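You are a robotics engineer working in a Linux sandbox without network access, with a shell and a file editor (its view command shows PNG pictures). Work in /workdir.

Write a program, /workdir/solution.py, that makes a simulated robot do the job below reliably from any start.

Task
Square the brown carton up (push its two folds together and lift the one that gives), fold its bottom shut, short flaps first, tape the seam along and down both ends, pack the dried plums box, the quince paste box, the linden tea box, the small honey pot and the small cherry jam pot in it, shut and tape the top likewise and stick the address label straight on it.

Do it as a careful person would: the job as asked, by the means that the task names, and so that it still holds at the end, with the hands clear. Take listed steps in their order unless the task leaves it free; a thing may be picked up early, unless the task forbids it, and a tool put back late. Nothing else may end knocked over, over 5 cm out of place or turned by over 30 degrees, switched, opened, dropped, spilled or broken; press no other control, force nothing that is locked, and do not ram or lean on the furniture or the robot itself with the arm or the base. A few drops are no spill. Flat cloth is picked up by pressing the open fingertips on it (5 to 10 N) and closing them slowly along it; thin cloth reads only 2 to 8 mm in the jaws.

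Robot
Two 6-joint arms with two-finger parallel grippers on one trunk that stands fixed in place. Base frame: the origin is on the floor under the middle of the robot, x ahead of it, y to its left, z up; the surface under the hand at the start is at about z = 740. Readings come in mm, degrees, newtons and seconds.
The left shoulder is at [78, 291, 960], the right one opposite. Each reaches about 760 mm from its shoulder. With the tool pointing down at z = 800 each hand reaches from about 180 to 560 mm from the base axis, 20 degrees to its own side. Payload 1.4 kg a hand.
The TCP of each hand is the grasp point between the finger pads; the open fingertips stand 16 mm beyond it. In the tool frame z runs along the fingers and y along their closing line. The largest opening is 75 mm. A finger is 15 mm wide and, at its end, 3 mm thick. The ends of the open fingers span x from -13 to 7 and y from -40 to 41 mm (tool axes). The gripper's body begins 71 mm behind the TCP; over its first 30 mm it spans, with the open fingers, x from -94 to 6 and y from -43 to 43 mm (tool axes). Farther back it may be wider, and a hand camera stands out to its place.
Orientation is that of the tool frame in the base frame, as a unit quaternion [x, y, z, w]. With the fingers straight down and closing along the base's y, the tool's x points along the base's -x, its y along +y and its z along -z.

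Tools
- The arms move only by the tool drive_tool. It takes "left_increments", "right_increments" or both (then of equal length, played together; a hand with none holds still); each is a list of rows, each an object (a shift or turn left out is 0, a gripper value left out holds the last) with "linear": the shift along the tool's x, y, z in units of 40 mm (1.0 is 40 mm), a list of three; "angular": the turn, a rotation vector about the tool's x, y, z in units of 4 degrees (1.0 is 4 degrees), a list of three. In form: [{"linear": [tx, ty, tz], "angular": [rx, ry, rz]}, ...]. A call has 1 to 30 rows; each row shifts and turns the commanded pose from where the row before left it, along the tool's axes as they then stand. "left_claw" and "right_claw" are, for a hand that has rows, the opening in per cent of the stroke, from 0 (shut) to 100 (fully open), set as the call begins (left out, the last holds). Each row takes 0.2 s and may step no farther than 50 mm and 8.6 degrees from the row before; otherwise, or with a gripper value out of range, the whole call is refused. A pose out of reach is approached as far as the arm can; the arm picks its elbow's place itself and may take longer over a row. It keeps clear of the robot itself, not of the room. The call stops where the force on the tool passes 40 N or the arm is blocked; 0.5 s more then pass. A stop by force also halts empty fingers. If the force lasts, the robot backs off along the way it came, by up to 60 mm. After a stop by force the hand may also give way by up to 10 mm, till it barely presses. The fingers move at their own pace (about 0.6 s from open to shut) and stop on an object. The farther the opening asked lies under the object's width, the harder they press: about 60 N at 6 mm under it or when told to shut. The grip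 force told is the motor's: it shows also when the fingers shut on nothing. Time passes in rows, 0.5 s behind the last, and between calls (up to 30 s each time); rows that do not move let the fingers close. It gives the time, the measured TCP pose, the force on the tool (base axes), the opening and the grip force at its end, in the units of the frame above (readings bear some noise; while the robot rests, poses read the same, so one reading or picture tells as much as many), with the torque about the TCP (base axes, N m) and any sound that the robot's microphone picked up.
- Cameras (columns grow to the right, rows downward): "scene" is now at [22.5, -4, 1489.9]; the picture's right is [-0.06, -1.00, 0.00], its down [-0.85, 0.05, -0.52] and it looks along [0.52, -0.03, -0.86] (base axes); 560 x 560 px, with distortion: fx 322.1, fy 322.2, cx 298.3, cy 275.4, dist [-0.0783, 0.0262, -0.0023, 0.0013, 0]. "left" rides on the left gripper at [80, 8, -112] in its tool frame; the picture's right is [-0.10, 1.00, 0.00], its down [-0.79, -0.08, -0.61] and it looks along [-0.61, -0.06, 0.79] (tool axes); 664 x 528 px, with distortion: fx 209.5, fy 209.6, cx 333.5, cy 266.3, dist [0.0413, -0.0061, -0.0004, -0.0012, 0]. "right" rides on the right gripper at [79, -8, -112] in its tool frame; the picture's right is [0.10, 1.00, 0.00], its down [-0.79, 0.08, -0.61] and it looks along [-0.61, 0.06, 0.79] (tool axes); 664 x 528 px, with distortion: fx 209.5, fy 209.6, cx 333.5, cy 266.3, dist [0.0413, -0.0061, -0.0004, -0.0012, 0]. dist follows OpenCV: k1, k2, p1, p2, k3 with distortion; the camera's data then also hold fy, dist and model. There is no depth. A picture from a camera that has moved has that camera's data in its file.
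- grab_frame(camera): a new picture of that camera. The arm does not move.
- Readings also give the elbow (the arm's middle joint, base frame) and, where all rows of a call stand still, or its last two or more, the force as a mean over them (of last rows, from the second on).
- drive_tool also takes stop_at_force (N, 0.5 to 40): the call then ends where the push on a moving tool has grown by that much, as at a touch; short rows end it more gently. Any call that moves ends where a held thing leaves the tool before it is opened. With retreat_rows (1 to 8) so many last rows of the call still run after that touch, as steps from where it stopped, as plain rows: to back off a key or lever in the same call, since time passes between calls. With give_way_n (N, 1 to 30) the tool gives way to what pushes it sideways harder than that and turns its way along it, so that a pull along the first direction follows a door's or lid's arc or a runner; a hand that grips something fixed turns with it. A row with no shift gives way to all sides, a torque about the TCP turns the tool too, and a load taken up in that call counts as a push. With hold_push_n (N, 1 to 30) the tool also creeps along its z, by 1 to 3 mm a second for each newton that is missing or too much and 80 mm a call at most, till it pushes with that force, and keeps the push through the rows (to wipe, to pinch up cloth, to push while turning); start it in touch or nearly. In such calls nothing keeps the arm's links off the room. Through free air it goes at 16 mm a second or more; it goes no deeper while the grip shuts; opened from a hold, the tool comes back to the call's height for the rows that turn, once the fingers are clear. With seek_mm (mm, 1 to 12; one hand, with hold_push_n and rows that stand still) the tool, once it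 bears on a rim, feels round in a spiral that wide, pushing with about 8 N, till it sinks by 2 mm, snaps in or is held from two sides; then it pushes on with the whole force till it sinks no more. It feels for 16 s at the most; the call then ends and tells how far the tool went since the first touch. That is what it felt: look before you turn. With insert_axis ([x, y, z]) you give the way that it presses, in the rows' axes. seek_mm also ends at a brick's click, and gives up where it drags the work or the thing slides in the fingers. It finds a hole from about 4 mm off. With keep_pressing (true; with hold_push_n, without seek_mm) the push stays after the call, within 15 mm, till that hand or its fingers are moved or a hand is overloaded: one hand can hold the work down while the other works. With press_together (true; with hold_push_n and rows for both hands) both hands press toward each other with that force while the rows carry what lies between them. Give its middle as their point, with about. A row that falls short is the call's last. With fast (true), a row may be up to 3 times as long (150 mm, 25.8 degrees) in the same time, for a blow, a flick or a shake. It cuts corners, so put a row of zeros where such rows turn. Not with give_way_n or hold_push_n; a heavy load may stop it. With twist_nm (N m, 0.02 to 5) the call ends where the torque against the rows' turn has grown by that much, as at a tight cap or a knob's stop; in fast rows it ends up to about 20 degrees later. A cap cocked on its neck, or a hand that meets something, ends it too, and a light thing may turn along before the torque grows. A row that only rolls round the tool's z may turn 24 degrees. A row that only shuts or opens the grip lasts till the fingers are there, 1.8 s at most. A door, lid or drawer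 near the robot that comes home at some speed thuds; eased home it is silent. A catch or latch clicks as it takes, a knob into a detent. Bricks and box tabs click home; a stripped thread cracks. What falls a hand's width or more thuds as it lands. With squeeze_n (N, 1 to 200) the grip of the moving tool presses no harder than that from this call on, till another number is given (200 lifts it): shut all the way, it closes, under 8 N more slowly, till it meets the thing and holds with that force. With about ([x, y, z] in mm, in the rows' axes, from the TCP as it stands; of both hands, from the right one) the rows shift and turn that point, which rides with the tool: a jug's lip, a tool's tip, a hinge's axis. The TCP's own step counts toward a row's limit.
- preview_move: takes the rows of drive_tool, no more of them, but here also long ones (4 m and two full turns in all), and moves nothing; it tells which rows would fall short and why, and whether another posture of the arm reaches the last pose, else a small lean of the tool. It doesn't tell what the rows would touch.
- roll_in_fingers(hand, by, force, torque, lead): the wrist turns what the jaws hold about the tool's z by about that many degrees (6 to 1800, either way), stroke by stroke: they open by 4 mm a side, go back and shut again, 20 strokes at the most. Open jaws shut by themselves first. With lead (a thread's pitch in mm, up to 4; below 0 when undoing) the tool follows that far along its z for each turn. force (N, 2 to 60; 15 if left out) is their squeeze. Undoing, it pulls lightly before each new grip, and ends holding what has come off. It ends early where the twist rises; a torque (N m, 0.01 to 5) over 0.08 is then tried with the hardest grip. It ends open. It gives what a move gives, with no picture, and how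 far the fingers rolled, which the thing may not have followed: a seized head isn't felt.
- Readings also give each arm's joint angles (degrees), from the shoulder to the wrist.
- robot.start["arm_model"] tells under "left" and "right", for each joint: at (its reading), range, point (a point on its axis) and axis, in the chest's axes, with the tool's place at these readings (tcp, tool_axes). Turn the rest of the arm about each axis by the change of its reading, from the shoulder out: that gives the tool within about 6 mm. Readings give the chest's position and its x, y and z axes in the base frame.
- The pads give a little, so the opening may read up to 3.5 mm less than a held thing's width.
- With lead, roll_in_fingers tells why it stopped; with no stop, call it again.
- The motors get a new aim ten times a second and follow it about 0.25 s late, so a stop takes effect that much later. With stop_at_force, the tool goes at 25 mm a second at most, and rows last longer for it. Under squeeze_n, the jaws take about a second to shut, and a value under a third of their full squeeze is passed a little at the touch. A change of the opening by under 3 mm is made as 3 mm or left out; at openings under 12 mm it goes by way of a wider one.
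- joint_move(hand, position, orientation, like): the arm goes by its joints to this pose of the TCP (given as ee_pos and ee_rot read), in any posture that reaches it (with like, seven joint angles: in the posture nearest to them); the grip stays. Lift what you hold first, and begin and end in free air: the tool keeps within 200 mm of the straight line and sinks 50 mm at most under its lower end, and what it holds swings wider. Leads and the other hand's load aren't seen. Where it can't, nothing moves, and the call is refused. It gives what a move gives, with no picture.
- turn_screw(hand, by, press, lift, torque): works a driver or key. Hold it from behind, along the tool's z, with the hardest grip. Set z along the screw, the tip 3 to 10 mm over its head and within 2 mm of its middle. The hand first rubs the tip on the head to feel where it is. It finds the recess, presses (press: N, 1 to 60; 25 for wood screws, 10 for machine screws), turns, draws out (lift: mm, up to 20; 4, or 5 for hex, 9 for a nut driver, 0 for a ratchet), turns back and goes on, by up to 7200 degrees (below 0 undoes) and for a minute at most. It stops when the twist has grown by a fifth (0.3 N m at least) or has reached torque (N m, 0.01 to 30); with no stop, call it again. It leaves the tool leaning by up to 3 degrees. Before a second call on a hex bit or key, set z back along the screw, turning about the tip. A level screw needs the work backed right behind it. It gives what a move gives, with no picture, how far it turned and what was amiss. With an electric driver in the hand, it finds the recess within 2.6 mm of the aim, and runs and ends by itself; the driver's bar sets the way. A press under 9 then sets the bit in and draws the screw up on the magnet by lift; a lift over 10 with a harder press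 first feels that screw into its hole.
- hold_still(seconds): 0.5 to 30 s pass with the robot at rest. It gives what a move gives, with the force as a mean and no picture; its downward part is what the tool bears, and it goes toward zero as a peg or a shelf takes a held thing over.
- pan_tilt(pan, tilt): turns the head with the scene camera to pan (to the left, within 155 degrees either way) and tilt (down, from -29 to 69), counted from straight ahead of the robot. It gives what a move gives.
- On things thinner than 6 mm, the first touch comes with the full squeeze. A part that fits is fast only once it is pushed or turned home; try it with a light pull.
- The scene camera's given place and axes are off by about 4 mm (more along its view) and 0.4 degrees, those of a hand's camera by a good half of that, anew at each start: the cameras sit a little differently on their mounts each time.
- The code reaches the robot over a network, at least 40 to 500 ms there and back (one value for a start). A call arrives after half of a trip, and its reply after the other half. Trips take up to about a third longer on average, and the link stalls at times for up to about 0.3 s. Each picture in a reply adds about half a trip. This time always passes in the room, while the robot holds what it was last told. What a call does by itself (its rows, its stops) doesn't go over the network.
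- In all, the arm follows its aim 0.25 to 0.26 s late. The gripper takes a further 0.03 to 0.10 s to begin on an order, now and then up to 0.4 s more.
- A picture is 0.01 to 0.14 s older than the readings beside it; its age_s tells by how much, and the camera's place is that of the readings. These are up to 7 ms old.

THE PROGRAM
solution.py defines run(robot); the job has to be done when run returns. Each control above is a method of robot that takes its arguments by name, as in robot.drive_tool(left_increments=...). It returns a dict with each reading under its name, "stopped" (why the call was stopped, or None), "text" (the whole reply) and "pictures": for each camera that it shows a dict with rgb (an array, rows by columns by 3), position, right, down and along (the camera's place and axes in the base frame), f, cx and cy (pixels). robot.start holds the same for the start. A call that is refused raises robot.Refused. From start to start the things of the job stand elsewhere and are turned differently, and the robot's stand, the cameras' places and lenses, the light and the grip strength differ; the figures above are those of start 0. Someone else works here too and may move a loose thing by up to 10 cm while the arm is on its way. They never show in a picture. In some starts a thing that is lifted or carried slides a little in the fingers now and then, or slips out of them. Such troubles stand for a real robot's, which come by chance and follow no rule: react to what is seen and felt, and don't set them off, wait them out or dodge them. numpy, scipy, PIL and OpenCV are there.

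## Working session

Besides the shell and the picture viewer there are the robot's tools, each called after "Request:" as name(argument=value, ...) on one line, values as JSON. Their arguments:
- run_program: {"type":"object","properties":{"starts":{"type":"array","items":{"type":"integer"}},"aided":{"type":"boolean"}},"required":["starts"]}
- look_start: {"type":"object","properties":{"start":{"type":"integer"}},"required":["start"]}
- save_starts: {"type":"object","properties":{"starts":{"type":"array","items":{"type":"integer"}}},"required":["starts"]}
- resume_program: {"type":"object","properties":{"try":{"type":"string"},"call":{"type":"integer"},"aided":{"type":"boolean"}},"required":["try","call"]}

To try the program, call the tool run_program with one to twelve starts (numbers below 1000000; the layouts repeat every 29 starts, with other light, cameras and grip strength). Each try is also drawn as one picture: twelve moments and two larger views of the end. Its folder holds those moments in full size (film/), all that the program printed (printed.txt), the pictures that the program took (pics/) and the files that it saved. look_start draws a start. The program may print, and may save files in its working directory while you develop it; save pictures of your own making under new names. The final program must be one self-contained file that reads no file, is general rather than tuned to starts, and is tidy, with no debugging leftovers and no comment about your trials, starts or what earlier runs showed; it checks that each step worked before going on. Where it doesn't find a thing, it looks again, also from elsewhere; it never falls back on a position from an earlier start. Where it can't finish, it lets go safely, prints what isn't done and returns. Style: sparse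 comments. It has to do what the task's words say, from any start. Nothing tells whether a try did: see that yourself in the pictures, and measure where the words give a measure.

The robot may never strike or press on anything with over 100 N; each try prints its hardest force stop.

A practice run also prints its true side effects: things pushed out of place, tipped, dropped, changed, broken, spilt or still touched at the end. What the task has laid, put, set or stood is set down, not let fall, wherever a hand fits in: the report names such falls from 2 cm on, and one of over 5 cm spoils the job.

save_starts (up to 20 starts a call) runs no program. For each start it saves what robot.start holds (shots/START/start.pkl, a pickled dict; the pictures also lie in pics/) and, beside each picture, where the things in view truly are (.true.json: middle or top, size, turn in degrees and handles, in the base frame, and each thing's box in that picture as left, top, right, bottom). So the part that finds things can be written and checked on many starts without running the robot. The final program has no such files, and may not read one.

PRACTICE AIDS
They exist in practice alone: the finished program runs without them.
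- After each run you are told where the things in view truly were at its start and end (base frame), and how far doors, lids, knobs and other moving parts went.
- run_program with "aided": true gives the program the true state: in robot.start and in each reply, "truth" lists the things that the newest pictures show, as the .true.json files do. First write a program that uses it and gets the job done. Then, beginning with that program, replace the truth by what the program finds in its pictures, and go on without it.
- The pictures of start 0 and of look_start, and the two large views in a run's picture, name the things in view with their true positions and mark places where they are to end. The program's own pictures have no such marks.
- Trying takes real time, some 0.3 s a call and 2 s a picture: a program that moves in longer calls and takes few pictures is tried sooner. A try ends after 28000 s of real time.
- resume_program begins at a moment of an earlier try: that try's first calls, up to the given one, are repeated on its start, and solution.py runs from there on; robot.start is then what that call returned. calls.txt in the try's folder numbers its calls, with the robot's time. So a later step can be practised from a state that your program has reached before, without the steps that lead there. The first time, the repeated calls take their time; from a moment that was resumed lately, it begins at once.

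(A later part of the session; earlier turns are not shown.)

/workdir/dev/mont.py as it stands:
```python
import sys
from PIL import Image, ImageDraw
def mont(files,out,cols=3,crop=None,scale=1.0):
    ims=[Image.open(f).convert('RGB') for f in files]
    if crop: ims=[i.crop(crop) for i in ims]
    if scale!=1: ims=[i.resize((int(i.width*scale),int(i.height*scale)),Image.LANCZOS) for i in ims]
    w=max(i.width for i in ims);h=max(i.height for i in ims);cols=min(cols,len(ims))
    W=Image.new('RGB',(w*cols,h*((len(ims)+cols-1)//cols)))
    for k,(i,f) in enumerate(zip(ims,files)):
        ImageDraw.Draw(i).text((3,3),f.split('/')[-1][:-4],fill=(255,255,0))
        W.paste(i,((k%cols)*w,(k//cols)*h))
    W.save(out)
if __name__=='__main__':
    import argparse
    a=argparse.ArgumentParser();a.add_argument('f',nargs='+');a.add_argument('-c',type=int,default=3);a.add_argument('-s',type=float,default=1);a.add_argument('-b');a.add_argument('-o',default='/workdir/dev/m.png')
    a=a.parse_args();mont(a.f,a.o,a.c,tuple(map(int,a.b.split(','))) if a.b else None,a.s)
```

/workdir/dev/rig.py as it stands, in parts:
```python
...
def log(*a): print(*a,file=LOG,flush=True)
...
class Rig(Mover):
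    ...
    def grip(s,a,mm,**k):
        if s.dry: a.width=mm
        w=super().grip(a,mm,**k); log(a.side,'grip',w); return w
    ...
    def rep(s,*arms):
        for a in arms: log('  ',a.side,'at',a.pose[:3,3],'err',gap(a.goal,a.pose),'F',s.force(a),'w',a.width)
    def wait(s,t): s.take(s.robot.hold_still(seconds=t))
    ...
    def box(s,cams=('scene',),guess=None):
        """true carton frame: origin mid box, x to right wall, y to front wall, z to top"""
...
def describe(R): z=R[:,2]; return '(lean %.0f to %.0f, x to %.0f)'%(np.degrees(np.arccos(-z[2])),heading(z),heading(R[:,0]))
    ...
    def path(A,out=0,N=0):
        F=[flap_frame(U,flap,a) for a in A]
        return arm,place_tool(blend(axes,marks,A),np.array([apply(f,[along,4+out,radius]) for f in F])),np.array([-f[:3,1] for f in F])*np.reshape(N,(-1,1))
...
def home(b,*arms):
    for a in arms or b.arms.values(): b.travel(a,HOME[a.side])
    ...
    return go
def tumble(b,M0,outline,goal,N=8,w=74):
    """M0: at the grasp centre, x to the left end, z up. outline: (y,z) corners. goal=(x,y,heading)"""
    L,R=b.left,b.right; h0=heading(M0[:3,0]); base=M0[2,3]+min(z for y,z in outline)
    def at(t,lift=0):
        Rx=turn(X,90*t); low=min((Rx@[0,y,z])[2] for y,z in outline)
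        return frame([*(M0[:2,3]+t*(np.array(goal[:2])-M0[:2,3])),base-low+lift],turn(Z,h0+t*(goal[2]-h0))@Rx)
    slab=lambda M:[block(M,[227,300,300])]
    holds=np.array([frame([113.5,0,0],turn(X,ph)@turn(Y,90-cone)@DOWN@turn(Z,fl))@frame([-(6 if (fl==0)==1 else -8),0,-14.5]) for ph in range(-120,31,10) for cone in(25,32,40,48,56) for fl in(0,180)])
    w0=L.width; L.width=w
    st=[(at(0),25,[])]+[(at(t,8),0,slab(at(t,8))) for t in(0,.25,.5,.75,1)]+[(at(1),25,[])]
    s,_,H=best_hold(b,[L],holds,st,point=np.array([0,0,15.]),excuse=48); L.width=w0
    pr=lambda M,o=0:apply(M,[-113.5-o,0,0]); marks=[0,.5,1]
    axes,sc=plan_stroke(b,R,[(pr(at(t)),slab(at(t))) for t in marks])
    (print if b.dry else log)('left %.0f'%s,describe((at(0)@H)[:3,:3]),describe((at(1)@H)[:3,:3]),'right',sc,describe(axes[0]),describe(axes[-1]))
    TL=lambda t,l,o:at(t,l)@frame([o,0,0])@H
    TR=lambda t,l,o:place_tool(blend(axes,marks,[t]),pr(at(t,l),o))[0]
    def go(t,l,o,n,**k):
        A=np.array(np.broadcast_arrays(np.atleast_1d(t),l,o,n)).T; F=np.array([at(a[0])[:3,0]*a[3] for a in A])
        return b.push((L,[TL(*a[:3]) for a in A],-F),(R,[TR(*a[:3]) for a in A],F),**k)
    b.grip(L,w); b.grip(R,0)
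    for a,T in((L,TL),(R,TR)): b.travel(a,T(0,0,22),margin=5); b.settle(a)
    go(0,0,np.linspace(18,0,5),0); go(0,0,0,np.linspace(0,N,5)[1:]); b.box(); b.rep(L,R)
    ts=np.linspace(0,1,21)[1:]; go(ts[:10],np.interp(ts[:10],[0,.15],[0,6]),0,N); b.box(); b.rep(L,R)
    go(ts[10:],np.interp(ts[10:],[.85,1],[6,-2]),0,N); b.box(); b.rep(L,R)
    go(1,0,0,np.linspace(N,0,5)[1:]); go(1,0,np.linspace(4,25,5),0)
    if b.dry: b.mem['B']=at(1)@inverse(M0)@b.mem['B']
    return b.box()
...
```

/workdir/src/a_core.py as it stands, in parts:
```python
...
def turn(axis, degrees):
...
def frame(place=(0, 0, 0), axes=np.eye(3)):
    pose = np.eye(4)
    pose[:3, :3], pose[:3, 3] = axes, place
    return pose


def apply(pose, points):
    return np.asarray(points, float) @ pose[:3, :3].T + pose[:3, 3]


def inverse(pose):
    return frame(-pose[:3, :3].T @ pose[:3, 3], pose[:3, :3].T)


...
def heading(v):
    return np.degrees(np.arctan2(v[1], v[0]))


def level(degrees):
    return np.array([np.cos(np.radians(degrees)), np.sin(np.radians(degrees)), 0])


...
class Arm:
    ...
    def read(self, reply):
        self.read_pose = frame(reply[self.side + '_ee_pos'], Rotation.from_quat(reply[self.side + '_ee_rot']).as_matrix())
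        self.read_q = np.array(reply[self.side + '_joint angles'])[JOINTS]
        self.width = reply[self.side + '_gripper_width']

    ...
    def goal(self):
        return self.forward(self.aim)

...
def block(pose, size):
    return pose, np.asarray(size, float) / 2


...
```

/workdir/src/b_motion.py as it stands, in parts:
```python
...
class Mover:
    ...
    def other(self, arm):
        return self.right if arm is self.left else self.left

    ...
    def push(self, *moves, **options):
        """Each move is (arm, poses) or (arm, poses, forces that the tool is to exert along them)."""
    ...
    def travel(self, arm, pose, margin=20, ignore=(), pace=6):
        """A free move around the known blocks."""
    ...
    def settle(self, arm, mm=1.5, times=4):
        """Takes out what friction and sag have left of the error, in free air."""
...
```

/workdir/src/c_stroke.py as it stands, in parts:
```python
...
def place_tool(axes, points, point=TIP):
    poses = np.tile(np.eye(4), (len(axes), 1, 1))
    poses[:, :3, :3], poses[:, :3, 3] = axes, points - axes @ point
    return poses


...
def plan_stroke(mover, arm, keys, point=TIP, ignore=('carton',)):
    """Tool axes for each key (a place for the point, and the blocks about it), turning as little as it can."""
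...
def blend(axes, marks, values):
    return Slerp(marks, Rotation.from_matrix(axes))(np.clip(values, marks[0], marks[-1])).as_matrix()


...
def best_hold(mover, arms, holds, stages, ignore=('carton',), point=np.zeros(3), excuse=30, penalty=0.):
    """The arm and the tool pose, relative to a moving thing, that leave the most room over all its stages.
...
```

```bash
cd /workdir && cat dev/steps.py dev/dry.py dev/last.sh solution.py; cat runs/056_start12/solution.py
```

```text
from rig0 import *
def tip(T,t=(0,0,15)): return T@frame(-np.array(t,float))
def kframe(b):
    t={x['name']:x for x in b.robot.start['truth']}['brown carton']
    return frame([*t['centre'][:2],740],turn(Z,t['yaw']+90))
def box(b,cams=('scene',)):
    """true carton frame: origin mid box, x to right wall, y to front wall, z to top"""
    T={}
    if getattr(b,'dry',0) and 'B' in b.mem: b.a=b.mem['a']; return b.mem['B']
    if getattr(b,'dry',0) and 'K' in b.mem: b.a=60; return b.mem['K']@frame([0,0,75],np.c_[-Y,-Z,X])
    for c in cams: b.look(c); T.update(b.truth)
    a=next(t['now'] for n,t in T.items() if n.endswith(('left wall','right wall'))) if any(n.endswith(('left wall','right wall')) for n in T) else 90
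    c,s=np.cos(np.radians(a)),np.sin(np.radians(a)); k=146.5+3.5*c
    mid={'front':np.array([0,73.25]),'back':np.array([k*c,73.25-k*s]),'left':np.array([-108.25+k*c/2,73.25-k*s/2]),'right':np.array([108.25+k*c/2,73.25-k*s/2])}
    P_,Q=[],[]
    for n,t in T.items():
        w=n.split()
        if n=='brown carton': P_.append([0,73.25,0]); Q.append(t['centre'])
        elif n=='brown carton inside': P_.append([0,-3,-45]); Q.append(t['top'])
        elif n.endswith('wall'): P_.append([*mid[w[2]],0]); Q.append(t['centre'])
        elif n.endswith('flap'): P_.append([*mid[w[2]],(51 if w[2] in('front','back') else 47)*(1 if w[3]=='top' else -1)]); Q.append(t['pivot'])
    P_,Q=np.array(P_),np.array(Q); R,res=Rotation.align_vectors(Q-Q.mean(0),P_-P_.mean(0)); R=R.as_matrix()
    B=frame(Q.mean(0)-R@P_.mean(0),R)
    log(b.n,'  BOX a=%.1f'%a,B[:3,3],'x',(B[:3,0]*100).round(),'z',(B[:3,2]*100).round(),'res %.1f'%(res/len(Q)**.5),' '.join('%s_%s=%.0f'%(n.split()[2][:2],n.split()[3][0],t['now']) for n,t in sorted(T.items()) if 'flap' in n and abs(t['now'])>1.5))
    b.a=b.mem['a']=a; b.mem['B']=B; return B
def kfrom(B): return frame([*apply(B,[0,73.25,0])[:2],740],turn(Z,heading(B[:3,0])+90))
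def drag(b,h,K,K2,N=6):
    at=lambda K,z=0:tip(K@frame([0,-50,10+z],turn(Y,-20)@DOWN))
    b.jgo(h,at(K,100)); b.go(h,at(K,8),at(K),mm=12)
    k=h[0].upper(); P_=lambda p,F:b.push(**{k:p,'F'+k:F})
    P_([at(K)]*3,np.outer([.4,.7,1],-Z*N))
    d=unit(K2[:3,3]-K[:3,3]); P_(line(at(K),at(K2),6),-Z*N+d*N*.4); P_([at(K2)]*2,-Z*N*.5); P_(line(at(K2),at(K2,100),15),0)
def sqL(K,a,out=0,z=0): return K@tip(frame([0,113+out,z-2+np.interp(a,[60,115],[0,2])],turn(X,-np.interp(a,[0,60,120],[30,30,58]))@DOWN))
def sqR(K,a,out=0,z=0):
    t=np.radians(a); R=turn(X,np.interp(a,[8,30,90],[6,6,-18]))@turn(Y,-np.interp(a,[10,70],[0,20]))@DOWN
    return K@tip(frame([0,-110-150*np.cos(t)-out,150*np.sin(t)+6+z],R),(0,6,15-np.interp(a,[2,60],[12,10])))
def sqF(K,a):
    t=np.radians(a); d=np.array([0,220+150*np.cos(t),-150*np.sin(t)]); F=np.interp(a,[8,17,30,45,60,90],[22,15,8.5,5.5,4.2,3.2])
    return K[:3,:3]@(unit(d)*F-Z*np.interp(a,[20,60,90],[0,1.2,6]))
def sqgo(b,K,A,D=-Z*4):
    F=np.array([sqF(K,a) for a in A])
    b.push([sqL(K,a) for a in A],[sqR(K,a) for a in A],D-F*[1,1,0],F)
def square(b,K):
    up=frame([0,0,90]); D=-Z*4; t=np.linspace(0,1,6)[1:]; y=K[:3,1]
    b.grip('left',0); b.grip('right',0)
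    b.jgo('left',up@sqL(K,2,6)); b.jgo('right',up@sqR(K,2,12))
    b.go('left',sqL(K,2,6,15),sqL(K,2,6,2)); b.go('right',sqR(K,2,12,15),sqR(K,2,12,2))
    b.push(L=[sqL(K,2,6)]*3,FL=np.outer([.4,.7,1],D))
    b.push([sqL(K,2,6-6*s) for s in t],[sqR(K,2,12-12*s) for s in t],D,0)
    F=np.outer(np.linspace(0,22,11)[1:],y)
    b.push([sqL(K,2)]*10,[sqR(K,2)]*10,D-F,F)
    sqgo(b,K,np.arange(3,10.1,1)); box(b)
    sqgo(b,K,np.arange(11,30.1,1.5)); box(b)
    sqgo(b,K,np.arange(32,60.1,2)); box(b)
ROLLER=np.array([206,-33,0.])
def gframe(b):
    t={x['name']:x for x in b.robot.start['truth']}['red tape gun']
    return frame(t['centre'],turn(Z,t['yaw']))@frame([-66.7,-17.7,0])
GRIP=frame([12,0,-3],turn(Y,-35)@DOWN)
def pickgun(b,G,GRIP=GRIP):
    T=G@GRIP; a=b.right
    b.jgo('right',frame([0,0,110])@T); b.go('right',T@frame([0,0,-50]),T,mm=12,rest=4); b.grip('right',0)
    a.weight=4.2; a.middle=apply(inverse(GRIP),[100,10,0])
    b.go('right',frame([0,0,20])@T,mm=4); b.go('right',frame([0,0,200])@T,rest=5)
def gunpose(p,th,out=-90,GRIP=GRIP):
    z=level(out); return frame(p,np.c_[-Z,np.cross(z,-Z),z]@turn(Z,-th))@frame(-ROLLER)@GRIP
BACK=frame([25,0,-3],turn(Y,-20)@DOWN@turn(Z,180))
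def park(b,G2,GRIP=GRIP):
    a=b.right; T=G2@GRIP
    b.go('right',frame([0,0,100])@T,mm=12); b.go('right',frame([0,0,10])@T,frame([0,0,-3])@T,mm=6); a.weight=0; b.push(R=[T]*3)
    b.grip('right',100); b.go('right',frame([0,0,170])@T); b.mem['G']=G2
def vR(K,a,w=36,back=0):
    t=np.radians(a); lean=np.interp(a,[50,100,175],[40,35,4]); l=np.radians(lean)
    d2=w*np.sin(l)/np.sin(t); d1=w*np.cos(l)+d2*np.cos(t)      # along right wall, along top
    c=np.array([0,-108-148*np.cos(t),148*np.sin(t)+4]); inner=c+[0,d1,0]
    return K@frame(inner,turn(X,lean)@turn(Y,-15)@DOWN)@frame([0,-w/2,-15-back])
def oR(K,a,d=128,out=0):
    t=np.radians(a); u=np.array([0,-np.cos(t),np.sin(t)]); n=np.array([0,-np.sin(t),-np.cos(t)])
    R=turn(X,np.interp(a,[90,110,150,175],[18,35,25,10]))@turn(Y,-20)@DOWN
    return K@tip(frame(np.array([0,-110,2])+u*d+n*(2+out),R)), K[:3,:3]@u, K[:3,:3]@n
def mframe(B):
    y=B[:3,0]*np.sign(B[1,0]); return frame(B[:3,3],turn(Z,heading(y)-90))
def palm(M,h,g,out=0,beta=50):
    s=SIGN[h]; d=turn(Y,-g)@-Z; z=np.cos(np.radians(beta))*d-s*np.sin(np.radians(beta))*Y
    x=-s*np.cos(np.radians(beta))*Y-np.sin(np.radians(beta))*d
    return M@tip(frame([0,s*(110+out),0],np.c_[x,np.cross(z,x),z]),(6,0,15))
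def flip(b,M,M2,g0=60,g1=-30,N=6,top=905):
    for h in SIDES:
        b.free(h); b.grip(h,85); b.jgo(h,frame([0,0,70])@palm(M,h,g0,50)); b.go(h,palm(M,h,g0,50),palm(M,h,g0,10))
    def mv(Ms,gs,outs,Ns,**k):
        n=max(np.size(gs),np.size(outs),np.size(Ns),len(Ms)); Ms=Ms*(n//len(Ms)); gs,outs,Ns=[np.broadcast_to(v,n) for v in(gs,outs,Ns)]
        F=np.array([m[:3,1]*f for m,f in zip(Ms,Ns)])
        b.push(*[[palm(m,h,g,o) for m,g,o in zip(Ms,gs,outs)] for h in SIDES],-F,F,**k)
    mv([M],g0,np.linspace(10,0,5),0); mv([M],g0,0,np.linspace(0,N,6)); box(b)
    U=frame([0,0,top-M[2,3]])@M; U2=frame([0,0,top-M2[2,3]])@M2
    mv(line(M,U,10),g0,0,N); box(b)
    mv([nudge(U,gap(U,U2)*t) for t in np.linspace(0,1,24)],np.linspace(g0,g1,24),0,N); box(b)
    mv(line(U2,M2,6),g1,0,N); box(b); mv([M2],g1,0,np.linspace(N,0,4)); mv([M2],g1,np.linspace(0,60,8),0)
"""dry run of solution.py: python3 dev/dry.py RUN CALL  (or START -)"""
import sys,os,pickle,glob,re,json; sys.path[:0]=['/workdir/src','/workdir/dev','/workdir']
os.makedirs('/tmp/dry',exist_ok=True); os.chdir('/tmp/dry')
from rig import *
run,call=sys.argv[1:3]; n=12 if call!='-' else run
st=pickle.load(open('/workdir/shots/%s/start.pkl'%n,'rb'))
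truth=json.load(open('/workdir/shots/%s/pics/000_scene.true.json'%n))['things']; rec=None
if call!='-':
    d=glob.glob('/workdir/runs/%03d_*'%int(run))[0]
    l=[l for l in open(d+'/calls.txt') if re.match(r'\s*%s\b'%call,l)][0]; t=float(re.findall(r'[\d.]+',l)[1])
    recs=pickle.load(open(d+'/state.pkl','rb')); rec=min(recs[::-1],key=lambda r:abs(r[0]-t))
    if abs(rec[0]-t)>.06: print('NO STATE at',l.strip(),'nearest',rec[0])
    if 'blocks' in pickle.loads(rec[2])[1]: truth=[]
    else: truth=[t for t in truth if 'gun' not in t['name']]
st['truth']=truth
class Mock:
    start=st
    class Refused(Exception): pass
    def grab_frame(s,camera): return st
    def hold_still(s,**k): return st
    def drive_tool(s,**k): return dict(st,stopped=None,text='')
    preview_move=joint_move=drive_tool; pan_tilt=hold_still
Rig.dry=[rec]
import solution
try: solution.run(Mock()); print('dry ok')
except Trouble as e:
    import traceback; fr=traceback.extract_tb(e.__traceback__); print('TROUBLE',e,[(os.path.basename(f.filename),f.lineno) for f in fr[1:]])
    tb=e.__traceback__
    while tb.tb_next: tb=tb.tb_next
    L=tb.tb_frame.f_locals
    for k in('poses','pose'):
        if k in L and 'arm' in L:
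            p=np.reshape(L[k],(-1,4,4)); q,r=L['arm'].joints(p); print('row',r.argmin(),'of',len(r),'q',q[r.argmin()],'at',p[r.argmin()][:3,3]); break
#!/bin/bash
# usage: last.sh 'sed-selection of scene pics' [cols] [crop] [scale]
cd /workdir; R=$(ls -d runs/* | tail -1); echo $R; cut -c1-200 $R/log.txt | tail -n ${N:-60}; tail -5 $R/printed.txt
python3 dev/mont.py $(ls $R/pics/*${C:-scene}.png | grep -v 000_ | sed -n "${1:-p}") -c ${2:-3} -s ${4:-1.3} -b ${3:-170,80,450,320}
import sys; sys.path.insert(0,'/workdir/dev')
from rig import *
def run(robot):
    b=Rig(robot); L,R=b.left,b.right
    B=b.box()
    B=tumble(b,*mgrasp(B),(450,-70,120))
    B=tumble(b,*mgrasp(B),(430,-30,100)); home(b); b.box(); b.wait(.5)
import sys; sys.path.insert(0,'/workdir/dev')
from rig import *
def run(robot):
    b=Rig(robot); L,R=b.left,b.right
    home(b); U=uframe(b.box()); G=gunframe(b,frame([335,-430,769],turn(Z,-100)))
    an={f:86 for f in SHORT_FLAPS}; an.update({f:0 for f in LONG_FLAPS})
    at=lambda x,y,h:frame([x,y,U[2,3]],turn(Z,h))
    U=pinch_fold(b,(0,-1),U,at(465,-110,136),at(465,-110,130),an)
    U=pinch_fold(b,(0,1),U,at(465,-110,130),at(465,-110,139),an)
    U=shut(b,U); pickgun(b,G,BACK); tape(b,U); putgun(b,G); home(b); b.box(); b.wait(.5)
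```

View /workdir/start0/pics/000_scene.png

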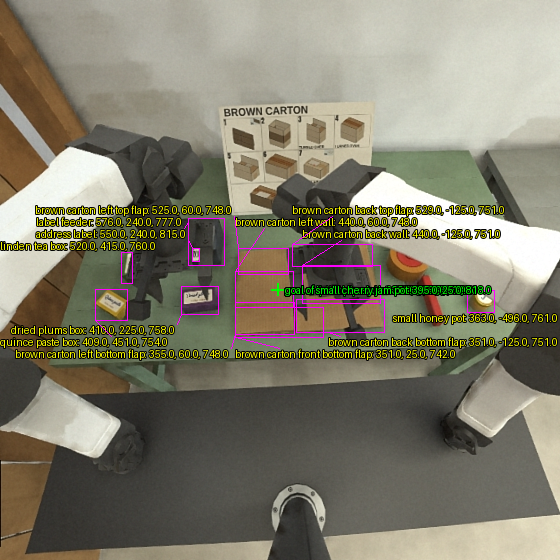

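```bash
cd /workdir && python3 dev/dry.py 058 405
```

```text
left 14 (lean 63 to -33, x to 91) (lean 75 to -88, x to 174) right [2.  2.3 4.6] (lean 72 to 90, x to 175) (lean 72 to 90, x to 170)
TROUBLE the right hand cannot reach along its path [('solution.py', 6), ('rig.py', 277), ('rig.py', 271), ('b_motion.py', 87)]
row 4 of 5 q [-7.9 86.7 29.3 87.  19.6  5.8] at [ 518.4 -204.1  823.2]
```

```bash
cd /workdir && cat > dev/tsearch.py <<'EOF'
import sys,os,pickle,json; sys.path[:0]=['/workdir/src','/workdir/dev']; os.chdir('/tmp/dry')
from rig import *
st=pickle.load(open('/workdir/shots/12/start.pkl','rb'))
class Mock: start=st
Rig.dry=[None]; b=Rig(Mock()); b.blocks={'table':b.blocks['table']}
CORN=np.array(list(itertools.product((-113.5,113.5),(-78,78),(-52,126))))
def stages(B,axis,spin,goal,corn=CORN):
    M0=frame(apply(B,[0,0,8]),turn(Z,heading(axis))); pts=apply(inverse(M0)@B,corn); h0=heading(axis)
    def at(t,lift=0):
        R=turn(Z,h0+t*goal[2])@turn(X,spin*t)
        return frame([*(M0[:2,3]+t*(np.array(goal[:2])-M0[:2,3])),740-(pts@R[2]).min()+lift],R)
    return at,pts[:,0].max(),at(1)@inverse(M0)@B
def score(B,axis,two,spin,goal):
    at,half,B2=stages(B,axis,spin,goal); one=b.other(two)
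    slab=lambda M:[block(M,[2*half,360,360])]
    holds=np.array([frame([half,0,0],turn(X,ph)@turn(Y,90-cone)@DOWN@turn(Z,fl))@frame([-(6 if fl==0 else -8),0,-14.5]) for ph in range(-180,180,10) for cone in(10,20,30,40,50) for fl in(0,180)])
    two.width=74; one.width=0
    s,_,H=best_hold(b,[two],holds,[(at(0),25,[])]+[(at(t,8),0,slab(at(t,8))) for t in(0,.25,.5,.75,1)]+[(at(1),25,[])],point=np.array([0,0,15.]),excuse=48)
    if s<3: return s,None,B2
    try: axes,sc=plan_stroke(b,one,[(apply(at(t),[-half,0,0]),slab(at(t))) for t in(0,.5,1)])
    except Trouble: sc=np.array([-99])
    return s,sc,B2
if __name__=='__main__':
  B=frame([468,-112,866],turn(Z,139)@turn(X,180))
  for nm,two,ax in(('short R2',b.right,level(-131)),('short L2',b.left,level(49)),('long L2',b.left,level(139)),('long R2',b.right,level(-41))):
    for spin in(90,-90):
        for goal in((450,-60,0),(450,-60,20),(450,-50,-20)):
            s,sc,B2=score(B,ax,two,spin,goal); print(nm,spin,goal,'%.0f'%s,sc)
EOF
time python3 dev/tsearch.py
```

```text
short R2 90 (450, -60, 0) 13 [17.4 17.4 17.8]
short R2 90 (450, -60, 20) 18 [17.4 18.6 19.5]
short R2 90 (450, -50, -20) 15 [17.3 16.  14.7]
short R2 -90 (450, -60, 0) 13 [17.4 17.4 17.8]
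short R2 -90 (450, -60, 20) 11 [17.4 18.6 19.5]
short R2 -90 (450, -50, -20) 13 [17.3 16.  14.7]
short L2 90 (450, -60, 0) -inf None
short L2 90 (450, -60, 20) 12 [19.3 19.5 19.5]
short L2 90 (450, -50, -20) -inf None
short L2 -90 (450, -60, 0) -inf None
short L2 -90 (450, -60, 20) -inf None
short L2 -90 (450, -50, -20) -inf None
long L2 90 (450, -60, 0) 15 [-3.2 14.   6.5]
long L2 90 (450, -60, 20) 6 [ -5.7   7.7 -11.2]
long L2 90 (450, -50, -20) 18 [-3.2 15.1 17.7]
long L2 -90 (450, -60, 0) 15 [-3.2 14.   6.5]
long L2 -90 (450, -60, 20) 6 [ -5.7   7.7 -11.2]
long L2 -90 (450, -50, -20) 15 [-3.2 15.1 17.7]
long R2 90 (450, -60, 0) -inf None
long R2 90 (450, -60, 20) -inf None
long R2 90 (450, -50, -20) -inf None
long R2 -90 (450, -60, 0) -inf None
long R2 -90 (450, -60, 20) -inf None
long R2 -90 (450, -50, -20) -inf None
real	0m2.654s
user	0m2.565s
sys	0m0.199s
```

```bash
cd /workdir && cat > dev/ts2.py <<'EOF'
from tsearch import *
B=frame([468,-112,866],turn(Z,139)@turn(X,180))
for spin in(90,-90):
  for g1 in((440,-70,10),(420,-40,0),(420,-40,15),(440,-30,0),(400,-60,0)):
    s,sc,B1=score(B,level(-131),b.right,spin,g1); o='%d %s %.0f %s |'%(spin,g1,s,sc if sc is None else sc.min().round())
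    for g2 in((400,0,135),(400,0,150),(400,0,120),(420,-20,135),(380,0,140)):
        s,sc,B2=score(B1,level(-131+g1[2]),b.right,spin,(*g2[:2],g2[2]-139-g1[2])); o+=' %.0f/%s'%(s,sc if sc is None else sc.min().round())
    print(o,B2[:3,2].round(1))
EOF
cd dev && python3 ts2.py
```

```text
90 (440, -70, 10) 13 17.0 | 7/17.0 10/19.0 -3/None 10/17.0 7/18.0 [0. 0. 1.]
90 (420, -40, 0) 9 17.0 | 12/17.0 13/18.0 5/15.0 13/17.0 8/18.0 [0. 0. 1.]
90 (420, -40, 15) 14 17.0 | 7/17.0 10/19.0 -3/None 10/17.0 7/18.0 [0. 0. 1.]
90 (440, -30, 0) 14 17.0 | 12/17.0 13/17.0 5/15.0 13/17.0 8/17.0 [0. 0. 1.]
90 (400, -60, 0) 4 17.0 | 11/17.0 11/18.0 3/15.0 11/17.0 7/18.0 [0. 0. 1.]
-90 (440, -70, 10) 13 17.0 | 11/17.0 13/19.0 2/None 13/17.0 13/18.0 [0. 0. 1.]
-90 (420, -40, 0) 15 17.0 | 9/17.0 10/18.0 2/None 9/17.0 9/18.0 [-0.  0.  1.]
-90 (420, -40, 15) 13 17.0 | 11/17.0 14/19.0 2/None 13/17.0 13/18.0 [-0.  0.  1.]
-90 (440, -30, 0) 15 17.0 | 13/17.0 15/17.0 2/None 15/17.0 15/17.0 [-0.  0.  1.]
-90 (400, -60, 0) 13 17.0 | -0/None 4/18.0 -1/None 4/17.0 3/None [-0.  0.  1.]
```

```bash
cd /workdir && python3 - <<'EOF'
s=open('dev/rig.py').read()
s=s[:s.index('def tumble(')]
s+='''def tumble(b,B,two,axis,spin,goal,closed=True,N=8,w=74):
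    """turns the carton a quarter turn about a level axis; goal=(x,y,change of heading)"""
    one=b.other(two); corn=np.array(list(itertools.product((-113.5,113.5),(-78,78),(-52 if closed else -126,126))))
    h0=heading(axis); M0=frame(apply(B,[0,0,8*closed]),turn(Z,h0)); pts=apply(inverse(M0)@B,corn); half=113.5 if abs(axis@B[:3,0])>.7 else 78.3
    def at(t,lift=0):
        R=turn(Z,h0+t*goal[2])@turn(X,spin*t)
        return frame([*(M0[:2,3]+t*(np.array(goal[:2])-M0[:2,3])),740-(pts@R[2]).min()+lift],R)
    slab=lambda M:[block(M,[2*half,360,360])]
    holds=np.array([frame([half,0,0],turn(X,ph)@turn(Y,90-cone)@DOWN@turn(Z,fl))@frame([-(6 if fl==0 else -8),0,-14.5]) for ph in range(-180,180,10) for cone in(10,20,30,40,50) for fl in(0,180)])
    b.grip(two,w); b.grip(one,0)
    st=[(at(0),25,[])]+[(at(t,8),0,slab(at(t,8))) for t in(0,.25,.5,.75,1)]+[(at(1),25,[])]
    s,_,H=best_hold(b,[two],holds,st,point=np.array([0,0,15.]),excuse=48)
    pr=lambda M,o=0:apply(M,[-half-o,0,0]); marks=[0,.5,1]
    axes,sc=plan_stroke(b,one,[(pr(at(t)),slab(at(t))) for t in marks])
    (print if b.dry else log)('two %.0f'%s,describe((at(0)@H)[:3,:3]),describe((at(1)@H)[:3,:3]),'one',sc,describe(axes[0]),describe(axes[-1]))
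    TL=lambda t,l,o:at(t,l)@frame([o,0,0])@H
    TR=lambda t,l,o:place_tool(blend(axes,marks,[t]),pr(at(t,l),o))[0]
    def go(t,l,o,n,**k):
        A=np.array(np.broadcast_arrays(np.atleast_1d(t),l,o,n)).T; F=np.array([at(a[0])[:3,0]*a[3] for a in A])
        return b.push((two,[TL(*a[:3]) for a in A],-F),(one,[TR(*a[:3]) for a in A],F),**k)
    for a,T in((two,TL),(one,TR)): b.travel(a,T(0,0,22),margin=5); b.settle(a)
    def chk(t,l=0): B2=b.box(); log('    off',gap(at(t,l)@inverse(M0)@B,B2)); b.rep(two,one)
    go(0,0,np.linspace(18,0,5),0); go(0,0,0,np.linspace(0,N,5)[1:]); chk(0)
    ts=np.linspace(0,1,21)[1:]; go(ts[:10],np.interp(ts[:10],[0,.15],[0,6]),0,N); chk(.5,6)
    go(ts[10:],np.interp(ts[10:],[.85,1],[6,-2]),0,N); chk(1)
    go(1,0,0,np.linspace(N,0,5)[1:]); go(1,0,np.linspace(4,25,5),0)
    if b.dry: b.mem['B']=at(1)@inverse(M0)@B
    return b.box()
'''
open('dev/rig.py','w').write(s)
EOF
cat > solution.py <<'EOF'
import sys; sys.path.insert(0,'/workdir/dev')
from rig import *
def run(robot):
    b=Rig(robot); L,R=b.left,b.right
    B=b.box(); ax=lambda B:B[:3,1]*-np.sign(B[0,1])
    B=tumble(b,B,R,ax(B),-90,(440,-40,0))
    B=tumble(b,B,R,ax(B),-90,(405,0,0)); home(b); b.box(); b.wait(.5)
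EOF
python3 dev/dry.py 056 385
```

```text
two 15 (lean 62 to 38, x to -100) (lean 80 to 78, x to 171) one [17.4 17.4 17.8] (lean 72 to -103, x to 137) (lean 72 to -103, x to 149)
TROUBLE the left hand cannot reach a pose [('solution.py', 6), ('rig.py', 273), ('b_motion.py', 110)]
row 0 of 1 q [ 19.2  83.3  13.8  64.2  19.  -42.4] at [536.6 -21.9 862.1]
```

```bash
cd /workdir && python3 - <<'EOF'
s=open('dev/rig.py').read()
s=s.replace("""axes,sc=plan_stroke(b,one,[(pr(at(t)),slab(at(t))) for t in marks])
""","""axes,sc=plan_stroke(b,one,[(pr(at(t),o),slab(at(t))) for t,o in((0,16),(0,0),(.5,0),(1,0),(1,16))]); axes=axes[[0,2,4]]
""").replace("T(0,0,22),margin=5","T(0,0,16),margin=5").replace("np.linspace(18,0,5)","np.linspace(12,0,4)").replace("go(1,0,np.linspace(4,25,5),0)","go(1,0,np.linspace(4,16,4),0)")
open('dev/rig.py','w').write(s)
EOF
python3 dev/dry.py 056 385
```

```text
two 15 (lean 62 to 38, x to -100) (lean 80 to 78, x to 171) one [21.3 17.4 17.4 17.8 22. ] (lean 72 to -103, x to 114) (lean 60 to -98, x to 151)
two 14 (lean 64 to 33, x to -90) (lean 76 to 76, x to 173) one [22.  17.8 17.8 17.8 18.7] (lean 60 to -98, x to 151) (lean 72 to -103, x to 149)
dry ok
```

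Request:
resume_program(try="056_start12", call=385, aided=true)

```text
start 12: the program ran to its end; ended at 688 s after 73 calls; force stops 0; side effects: none; picture: runs/061_start12/film.png
truly, at the start (base frame, mm): brown carton middle [440.0, 25.0, 742.0], turned -90.0 degrees; dried plums box middle [327.0, 244.0, 758.0], turned 77.0 degrees; brown carton inside top [395.0, 25.0, 818.0], turned -90.0 degrees; quince paste box middle [357.0, 420.0, 754.0], turned -6.0 degrees; linden tea box middle [530.0, 435.0, 760.0], turned -176.0 degrees; small honey pot middle [483.0, -488.0, 761.0], turned 83.0 degrees; small cherry jam pot middle [563.0, -473.0, 761.0], turned 130.0 degrees; address label middle [550.0, 240.0, 815.0], turned -90.0 degrees; red tape gun middle [456.0, -341.0, 769.0], turned 2.0 degrees; brown carton left bottom flap middle [355.0, 60.0, 748.0], turned to 0.0 degrees (shut 90.0, open 0.0); brown carton front bottom flap middle [351.0, 25.0, 742.0], turned to 0.0 degrees (shut 90.0, open 0.0); brown carton left wall middle [440.0, 60.0, 748.0], turned to 2.0 degrees (shut 90.0, open 0.0); brown carton right bottom flap middle [355.0, -160.0, 744.0], turned to -0.0 degrees (shut 90.0, open 0.0); brown carton left top flap middle [525.0, 60.0, 748.0], turned to 0.0 degrees (shut 90.0, open 0.0); brown carton back bottom flap middle [351.0, -125.0, 751.0], turned to 0.0 degrees (shut 90.0, open 0.0); label feeder middle [576.0, 240.0, 777.0], turned -90.0 degrees
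truly, at the end (base frame, mm): brown carton middle [455.0, -4.0, 862.0], turned -13.0 degrees; dried plums box middle [327.0, 244.0, 758.0], turned 77.0 degrees; brown carton inside top [472.0, 70.0, 909.0], turned -13.0 degrees; quince paste box middle [357.0, 420.0, 754.0], turned -6.0 degrees; linden tea box middle [530.0, 435.0, 760.0], turned -176.0 degrees; small honey pot middle [483.0, -488.0, 761.0], turned 83.0 degrees; small cherry jam pot middle [563.0, -473.0, 761.0], turned 130.0 degrees; address label middle [550.0, 240.0, 815.0], turned -90.0 degrees; brown carton left bottom flap middle [401.0, 87.0, 911.0], turned to 89.8 degrees (shut 90.0, open 0.0); brown carton left wall middle [364.0, 97.0, 864.0], turned to 89.8 degrees (shut 90.0, open 0.0); brown carton back bottom flap middle [481.0, 107.0, 916.0], turned to 90.1 degrees (shut 90.0, open 0.0); brown carton back wall middle [491.0, 146.0, 866.0], turned to 90.2 degrees (shut 90.0, open 0.0); brown carton front bottom flap middle [463.0, 32.0, 914.0], turned to 90.1 degrees (shut 90.0, open 0.0); brown carton left top flap middle [365.0, 99.0, 780.0], turned to 0.6 degrees (shut 90.0, open 0.0); brown carton back top flap middle [491.0, 147.0, 778.0], turned to 1.7 degrees (shut 90.0, open 0.0); brown carton front top flap middle [448.0, -32.0, 789.0], turned to -54.8 degrees (shut 90.0, open 0.0)
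truly, parts that move: brown carton left bottom flap turns from 90 (shut) to 0 (open) degrees: 0 at the start, 0 to 90 on the way, 89.8 at the end; brown carton front bottom flap turns from 90 (shut) to 0 (open) degrees: 0 at the start, 0 to 90.2 on the way, 90.1 at the end; brown carton left wall turns from 90 (shut) to 0 (open) degrees: 2 at the start, 2 to 89.8 on the way, 89.8 at the end; brown carton right bottom flap turns from 90 (shut) to 0 (open) degrees: -0 at the start, -0 to -0 on the way, -0 at the end; brown carton left top flap turns from 90 (shut) to 0 (open) degrees: 0 at the start, 0 to 1.2 on the way, 0.6 at the end; brown carton back bottom flap turns from 90 (shut) to 0 (open) degrees: 0 at the start, 0 to 90.3 on the way, 90.1 at the end; brown carton front top flap turns from 90 (shut) to 0 (open) degrees: 2 at the start, -61.1 to 2 on the way, -54.8 at the end; brown carton back wall turns from 90 (shut) to 0 (open) degrees: 90.2 at the start, 90.2 to 90.2 on the way, 90.2 at the end
```

```bash
cd /workdir && bash dev/last.sh p 4 170,60,450,330 1.1
```

```text
runs/061_start12
resumed /workdir/runs/058_start12/state.pkl
#0 t=595 BOX a=89.8 [ 468.2 -111.9  866.2] x [ 76. -65.  -0.] z [  -0.   -0. -100.] res 0.5 bb=90 fb=90 ft=2 lb=90
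right grip 73.7
left grip 0.0
two 15 (lean 62 to 38, x to -100) (lean 80 to 78, x to 171) one [21.3 17.4 17.4 17.8 22. ] (lean 72 to -103, x to 114) (lean 60 to -98, x to 151)
#1 t=621 BOX a=89.8 [ 468.8 -111.3  866.4] x [ 75. -66.   0.] z [  -0.   -0. -100.] res 0.6 bb=90 fb=90 lb=90
    off [ 0.6  0.6  0.1  0.  -0.1 -0.4]
   right at [ 408.8 -184.3  860.1] err [ 2.7 -0.8  1.6 -0.3 -0.5 -0.2] F [ 9.1  7.9 -1.8] w 73.7
   left at [520.6 -40.1 852.5] err [-1.9 -1.7 -9.4  0.5  0.7 -0.1] F [-5.2 -7.4 -0.7] w 0.0
#2 t=625 BOX a=89.8 [434.9 -77.7 866.6] x [ 93. -36.  -0.] z [   0.    1. -100.] res 0.7 bb=90 fb=90 lb=90
    off [-23.4   1.9 -48.8 -23.1 -38.9  18.3]
   right at [ 400.2 -149.9  914.4] err [ 8.  -2.1  4.2 -0.2 -1.5 -0.5] F [4.2 5.7 0.4] w 73.9
   left at [496.   -3.9 907.9] err [-12.1  -1.4  -5.6  -0.3   4.8  -0.5] F [-3.2 -5.7  0.8] w 0.0
#3 t=630 BOX a=89.8 [442.5 -44.5 865. ] x [ 98. -18.  -0.] z [   0.    2. -100.] res 0.6 bb=90 bt=4 fb=90 ft=-18 lb=90
    off [ -3.6   0.7  11.5 -38.6 -82.2  22.8]
   right at [ 419.8 -124.8  888.8] err [ 41.6 -12.7  37.1   0.  -15.5  -4. ] F [ -0.6  11.6 -11.1] w 73.4
   left at [479.1  39.9 852.4] err [-13.2   7.4  -6.1   1.9   5.    0.6] F [-1.4 -8.9 -0.6] w 0.0
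#4 t=635 BOX a=89.8 [408.1 -44.  867.2] x [ 99. -12.   0.] z [   0.    2. -100.] res 0.5 bb=90 fb=90 ft=-10 lb=90
right grip 74.8
left grip 0.0
two 15 (lean 66 to 50, x to 126) (lean 61 to 111, x to 46) one [22.  19.7 19.7 19.7 20.5] (lean 72 to -90, x to 175) (lean 72 to -90, x to 175)
#5 t=660 BOX a=89.8 [467.2 -56.4 875.4] x [ 96. -27.   0.] z [  3.  12. -99.] res 0.7 bb=90 fb=90 ft=-13 lb=90
    off [ 59.2 -12.4   7.8   6.   -1.1  -8.6]
   right at [ 400.  -128.   886.6] err [ 6.6  8.1 23.9  1.7 -6.6  4.4] F [ 10.4  10.8 -24.5] w 75.1
   left at [423.5  51.3 867.4] err [ 6.9  3.1  3.4  0.  -1.8  1. ] F [ -2.5 -10.2  -1.1] w 0.0
#6 t=665 BOX a=89.8 [469.6 -47.9 866.2] x [ 96. -27.   0.] z [   0.    0. -100.] res 0.5 bb=90 fb=90 ft=-8 lb=90
    off [ 57.4 -25.2 -50.2  -9.7 -43.9  -7.8]
   right at [ 382.3 -103.9  926.5] err [-12.7  10.7  11.    2.4   4.6   3.5] F [ -2.1   0.3 -14.2] w 73.7
   left at [411.7  63.8 919.1] err [-3.4 -6.3  4.  -1.  -0.5 -1.4] F [-1.2 -2.8  1.1] w 0.0
#7 t=669 BOX a=89.8 [473.8 -31.9 863.8] x [ 96. -27.  -0.] z [   0.    2. -100.] res 0.6 bb=90 bt=12 fb=90 ft=-21 lb=90
    off [ 60.9 -30.8  10.1 -17.4 -88.2  -6.8]
   right at [409.4 -89.3 945.1] err [12.5  3.7 89.8 13.   3.1 -4.3] F [ -3.    8.2 -26.1] w 72.2
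   left at [406.8  82.1 875. ] err [-6.8 -9.9 19.  -4.5 -0.6 -2.8] F [-0.7 -2.2 -2.3] w 0.0
#8 t=674 BOX a=89.8 [469.8 -42.4 881.5] x [ 96. -28.   0.] z [ 12.  40. -91.] res 0.6 bb=90 fb=90 ft=-60 lb=90
#9 t=686 BOX a=89.8 [472.3  71.  864.4] x [ 97. -23.   0.] z [   1.    2. -100.] res 0.7 bb=90 bt=2 fb=90 ft=-55 lb=90
```

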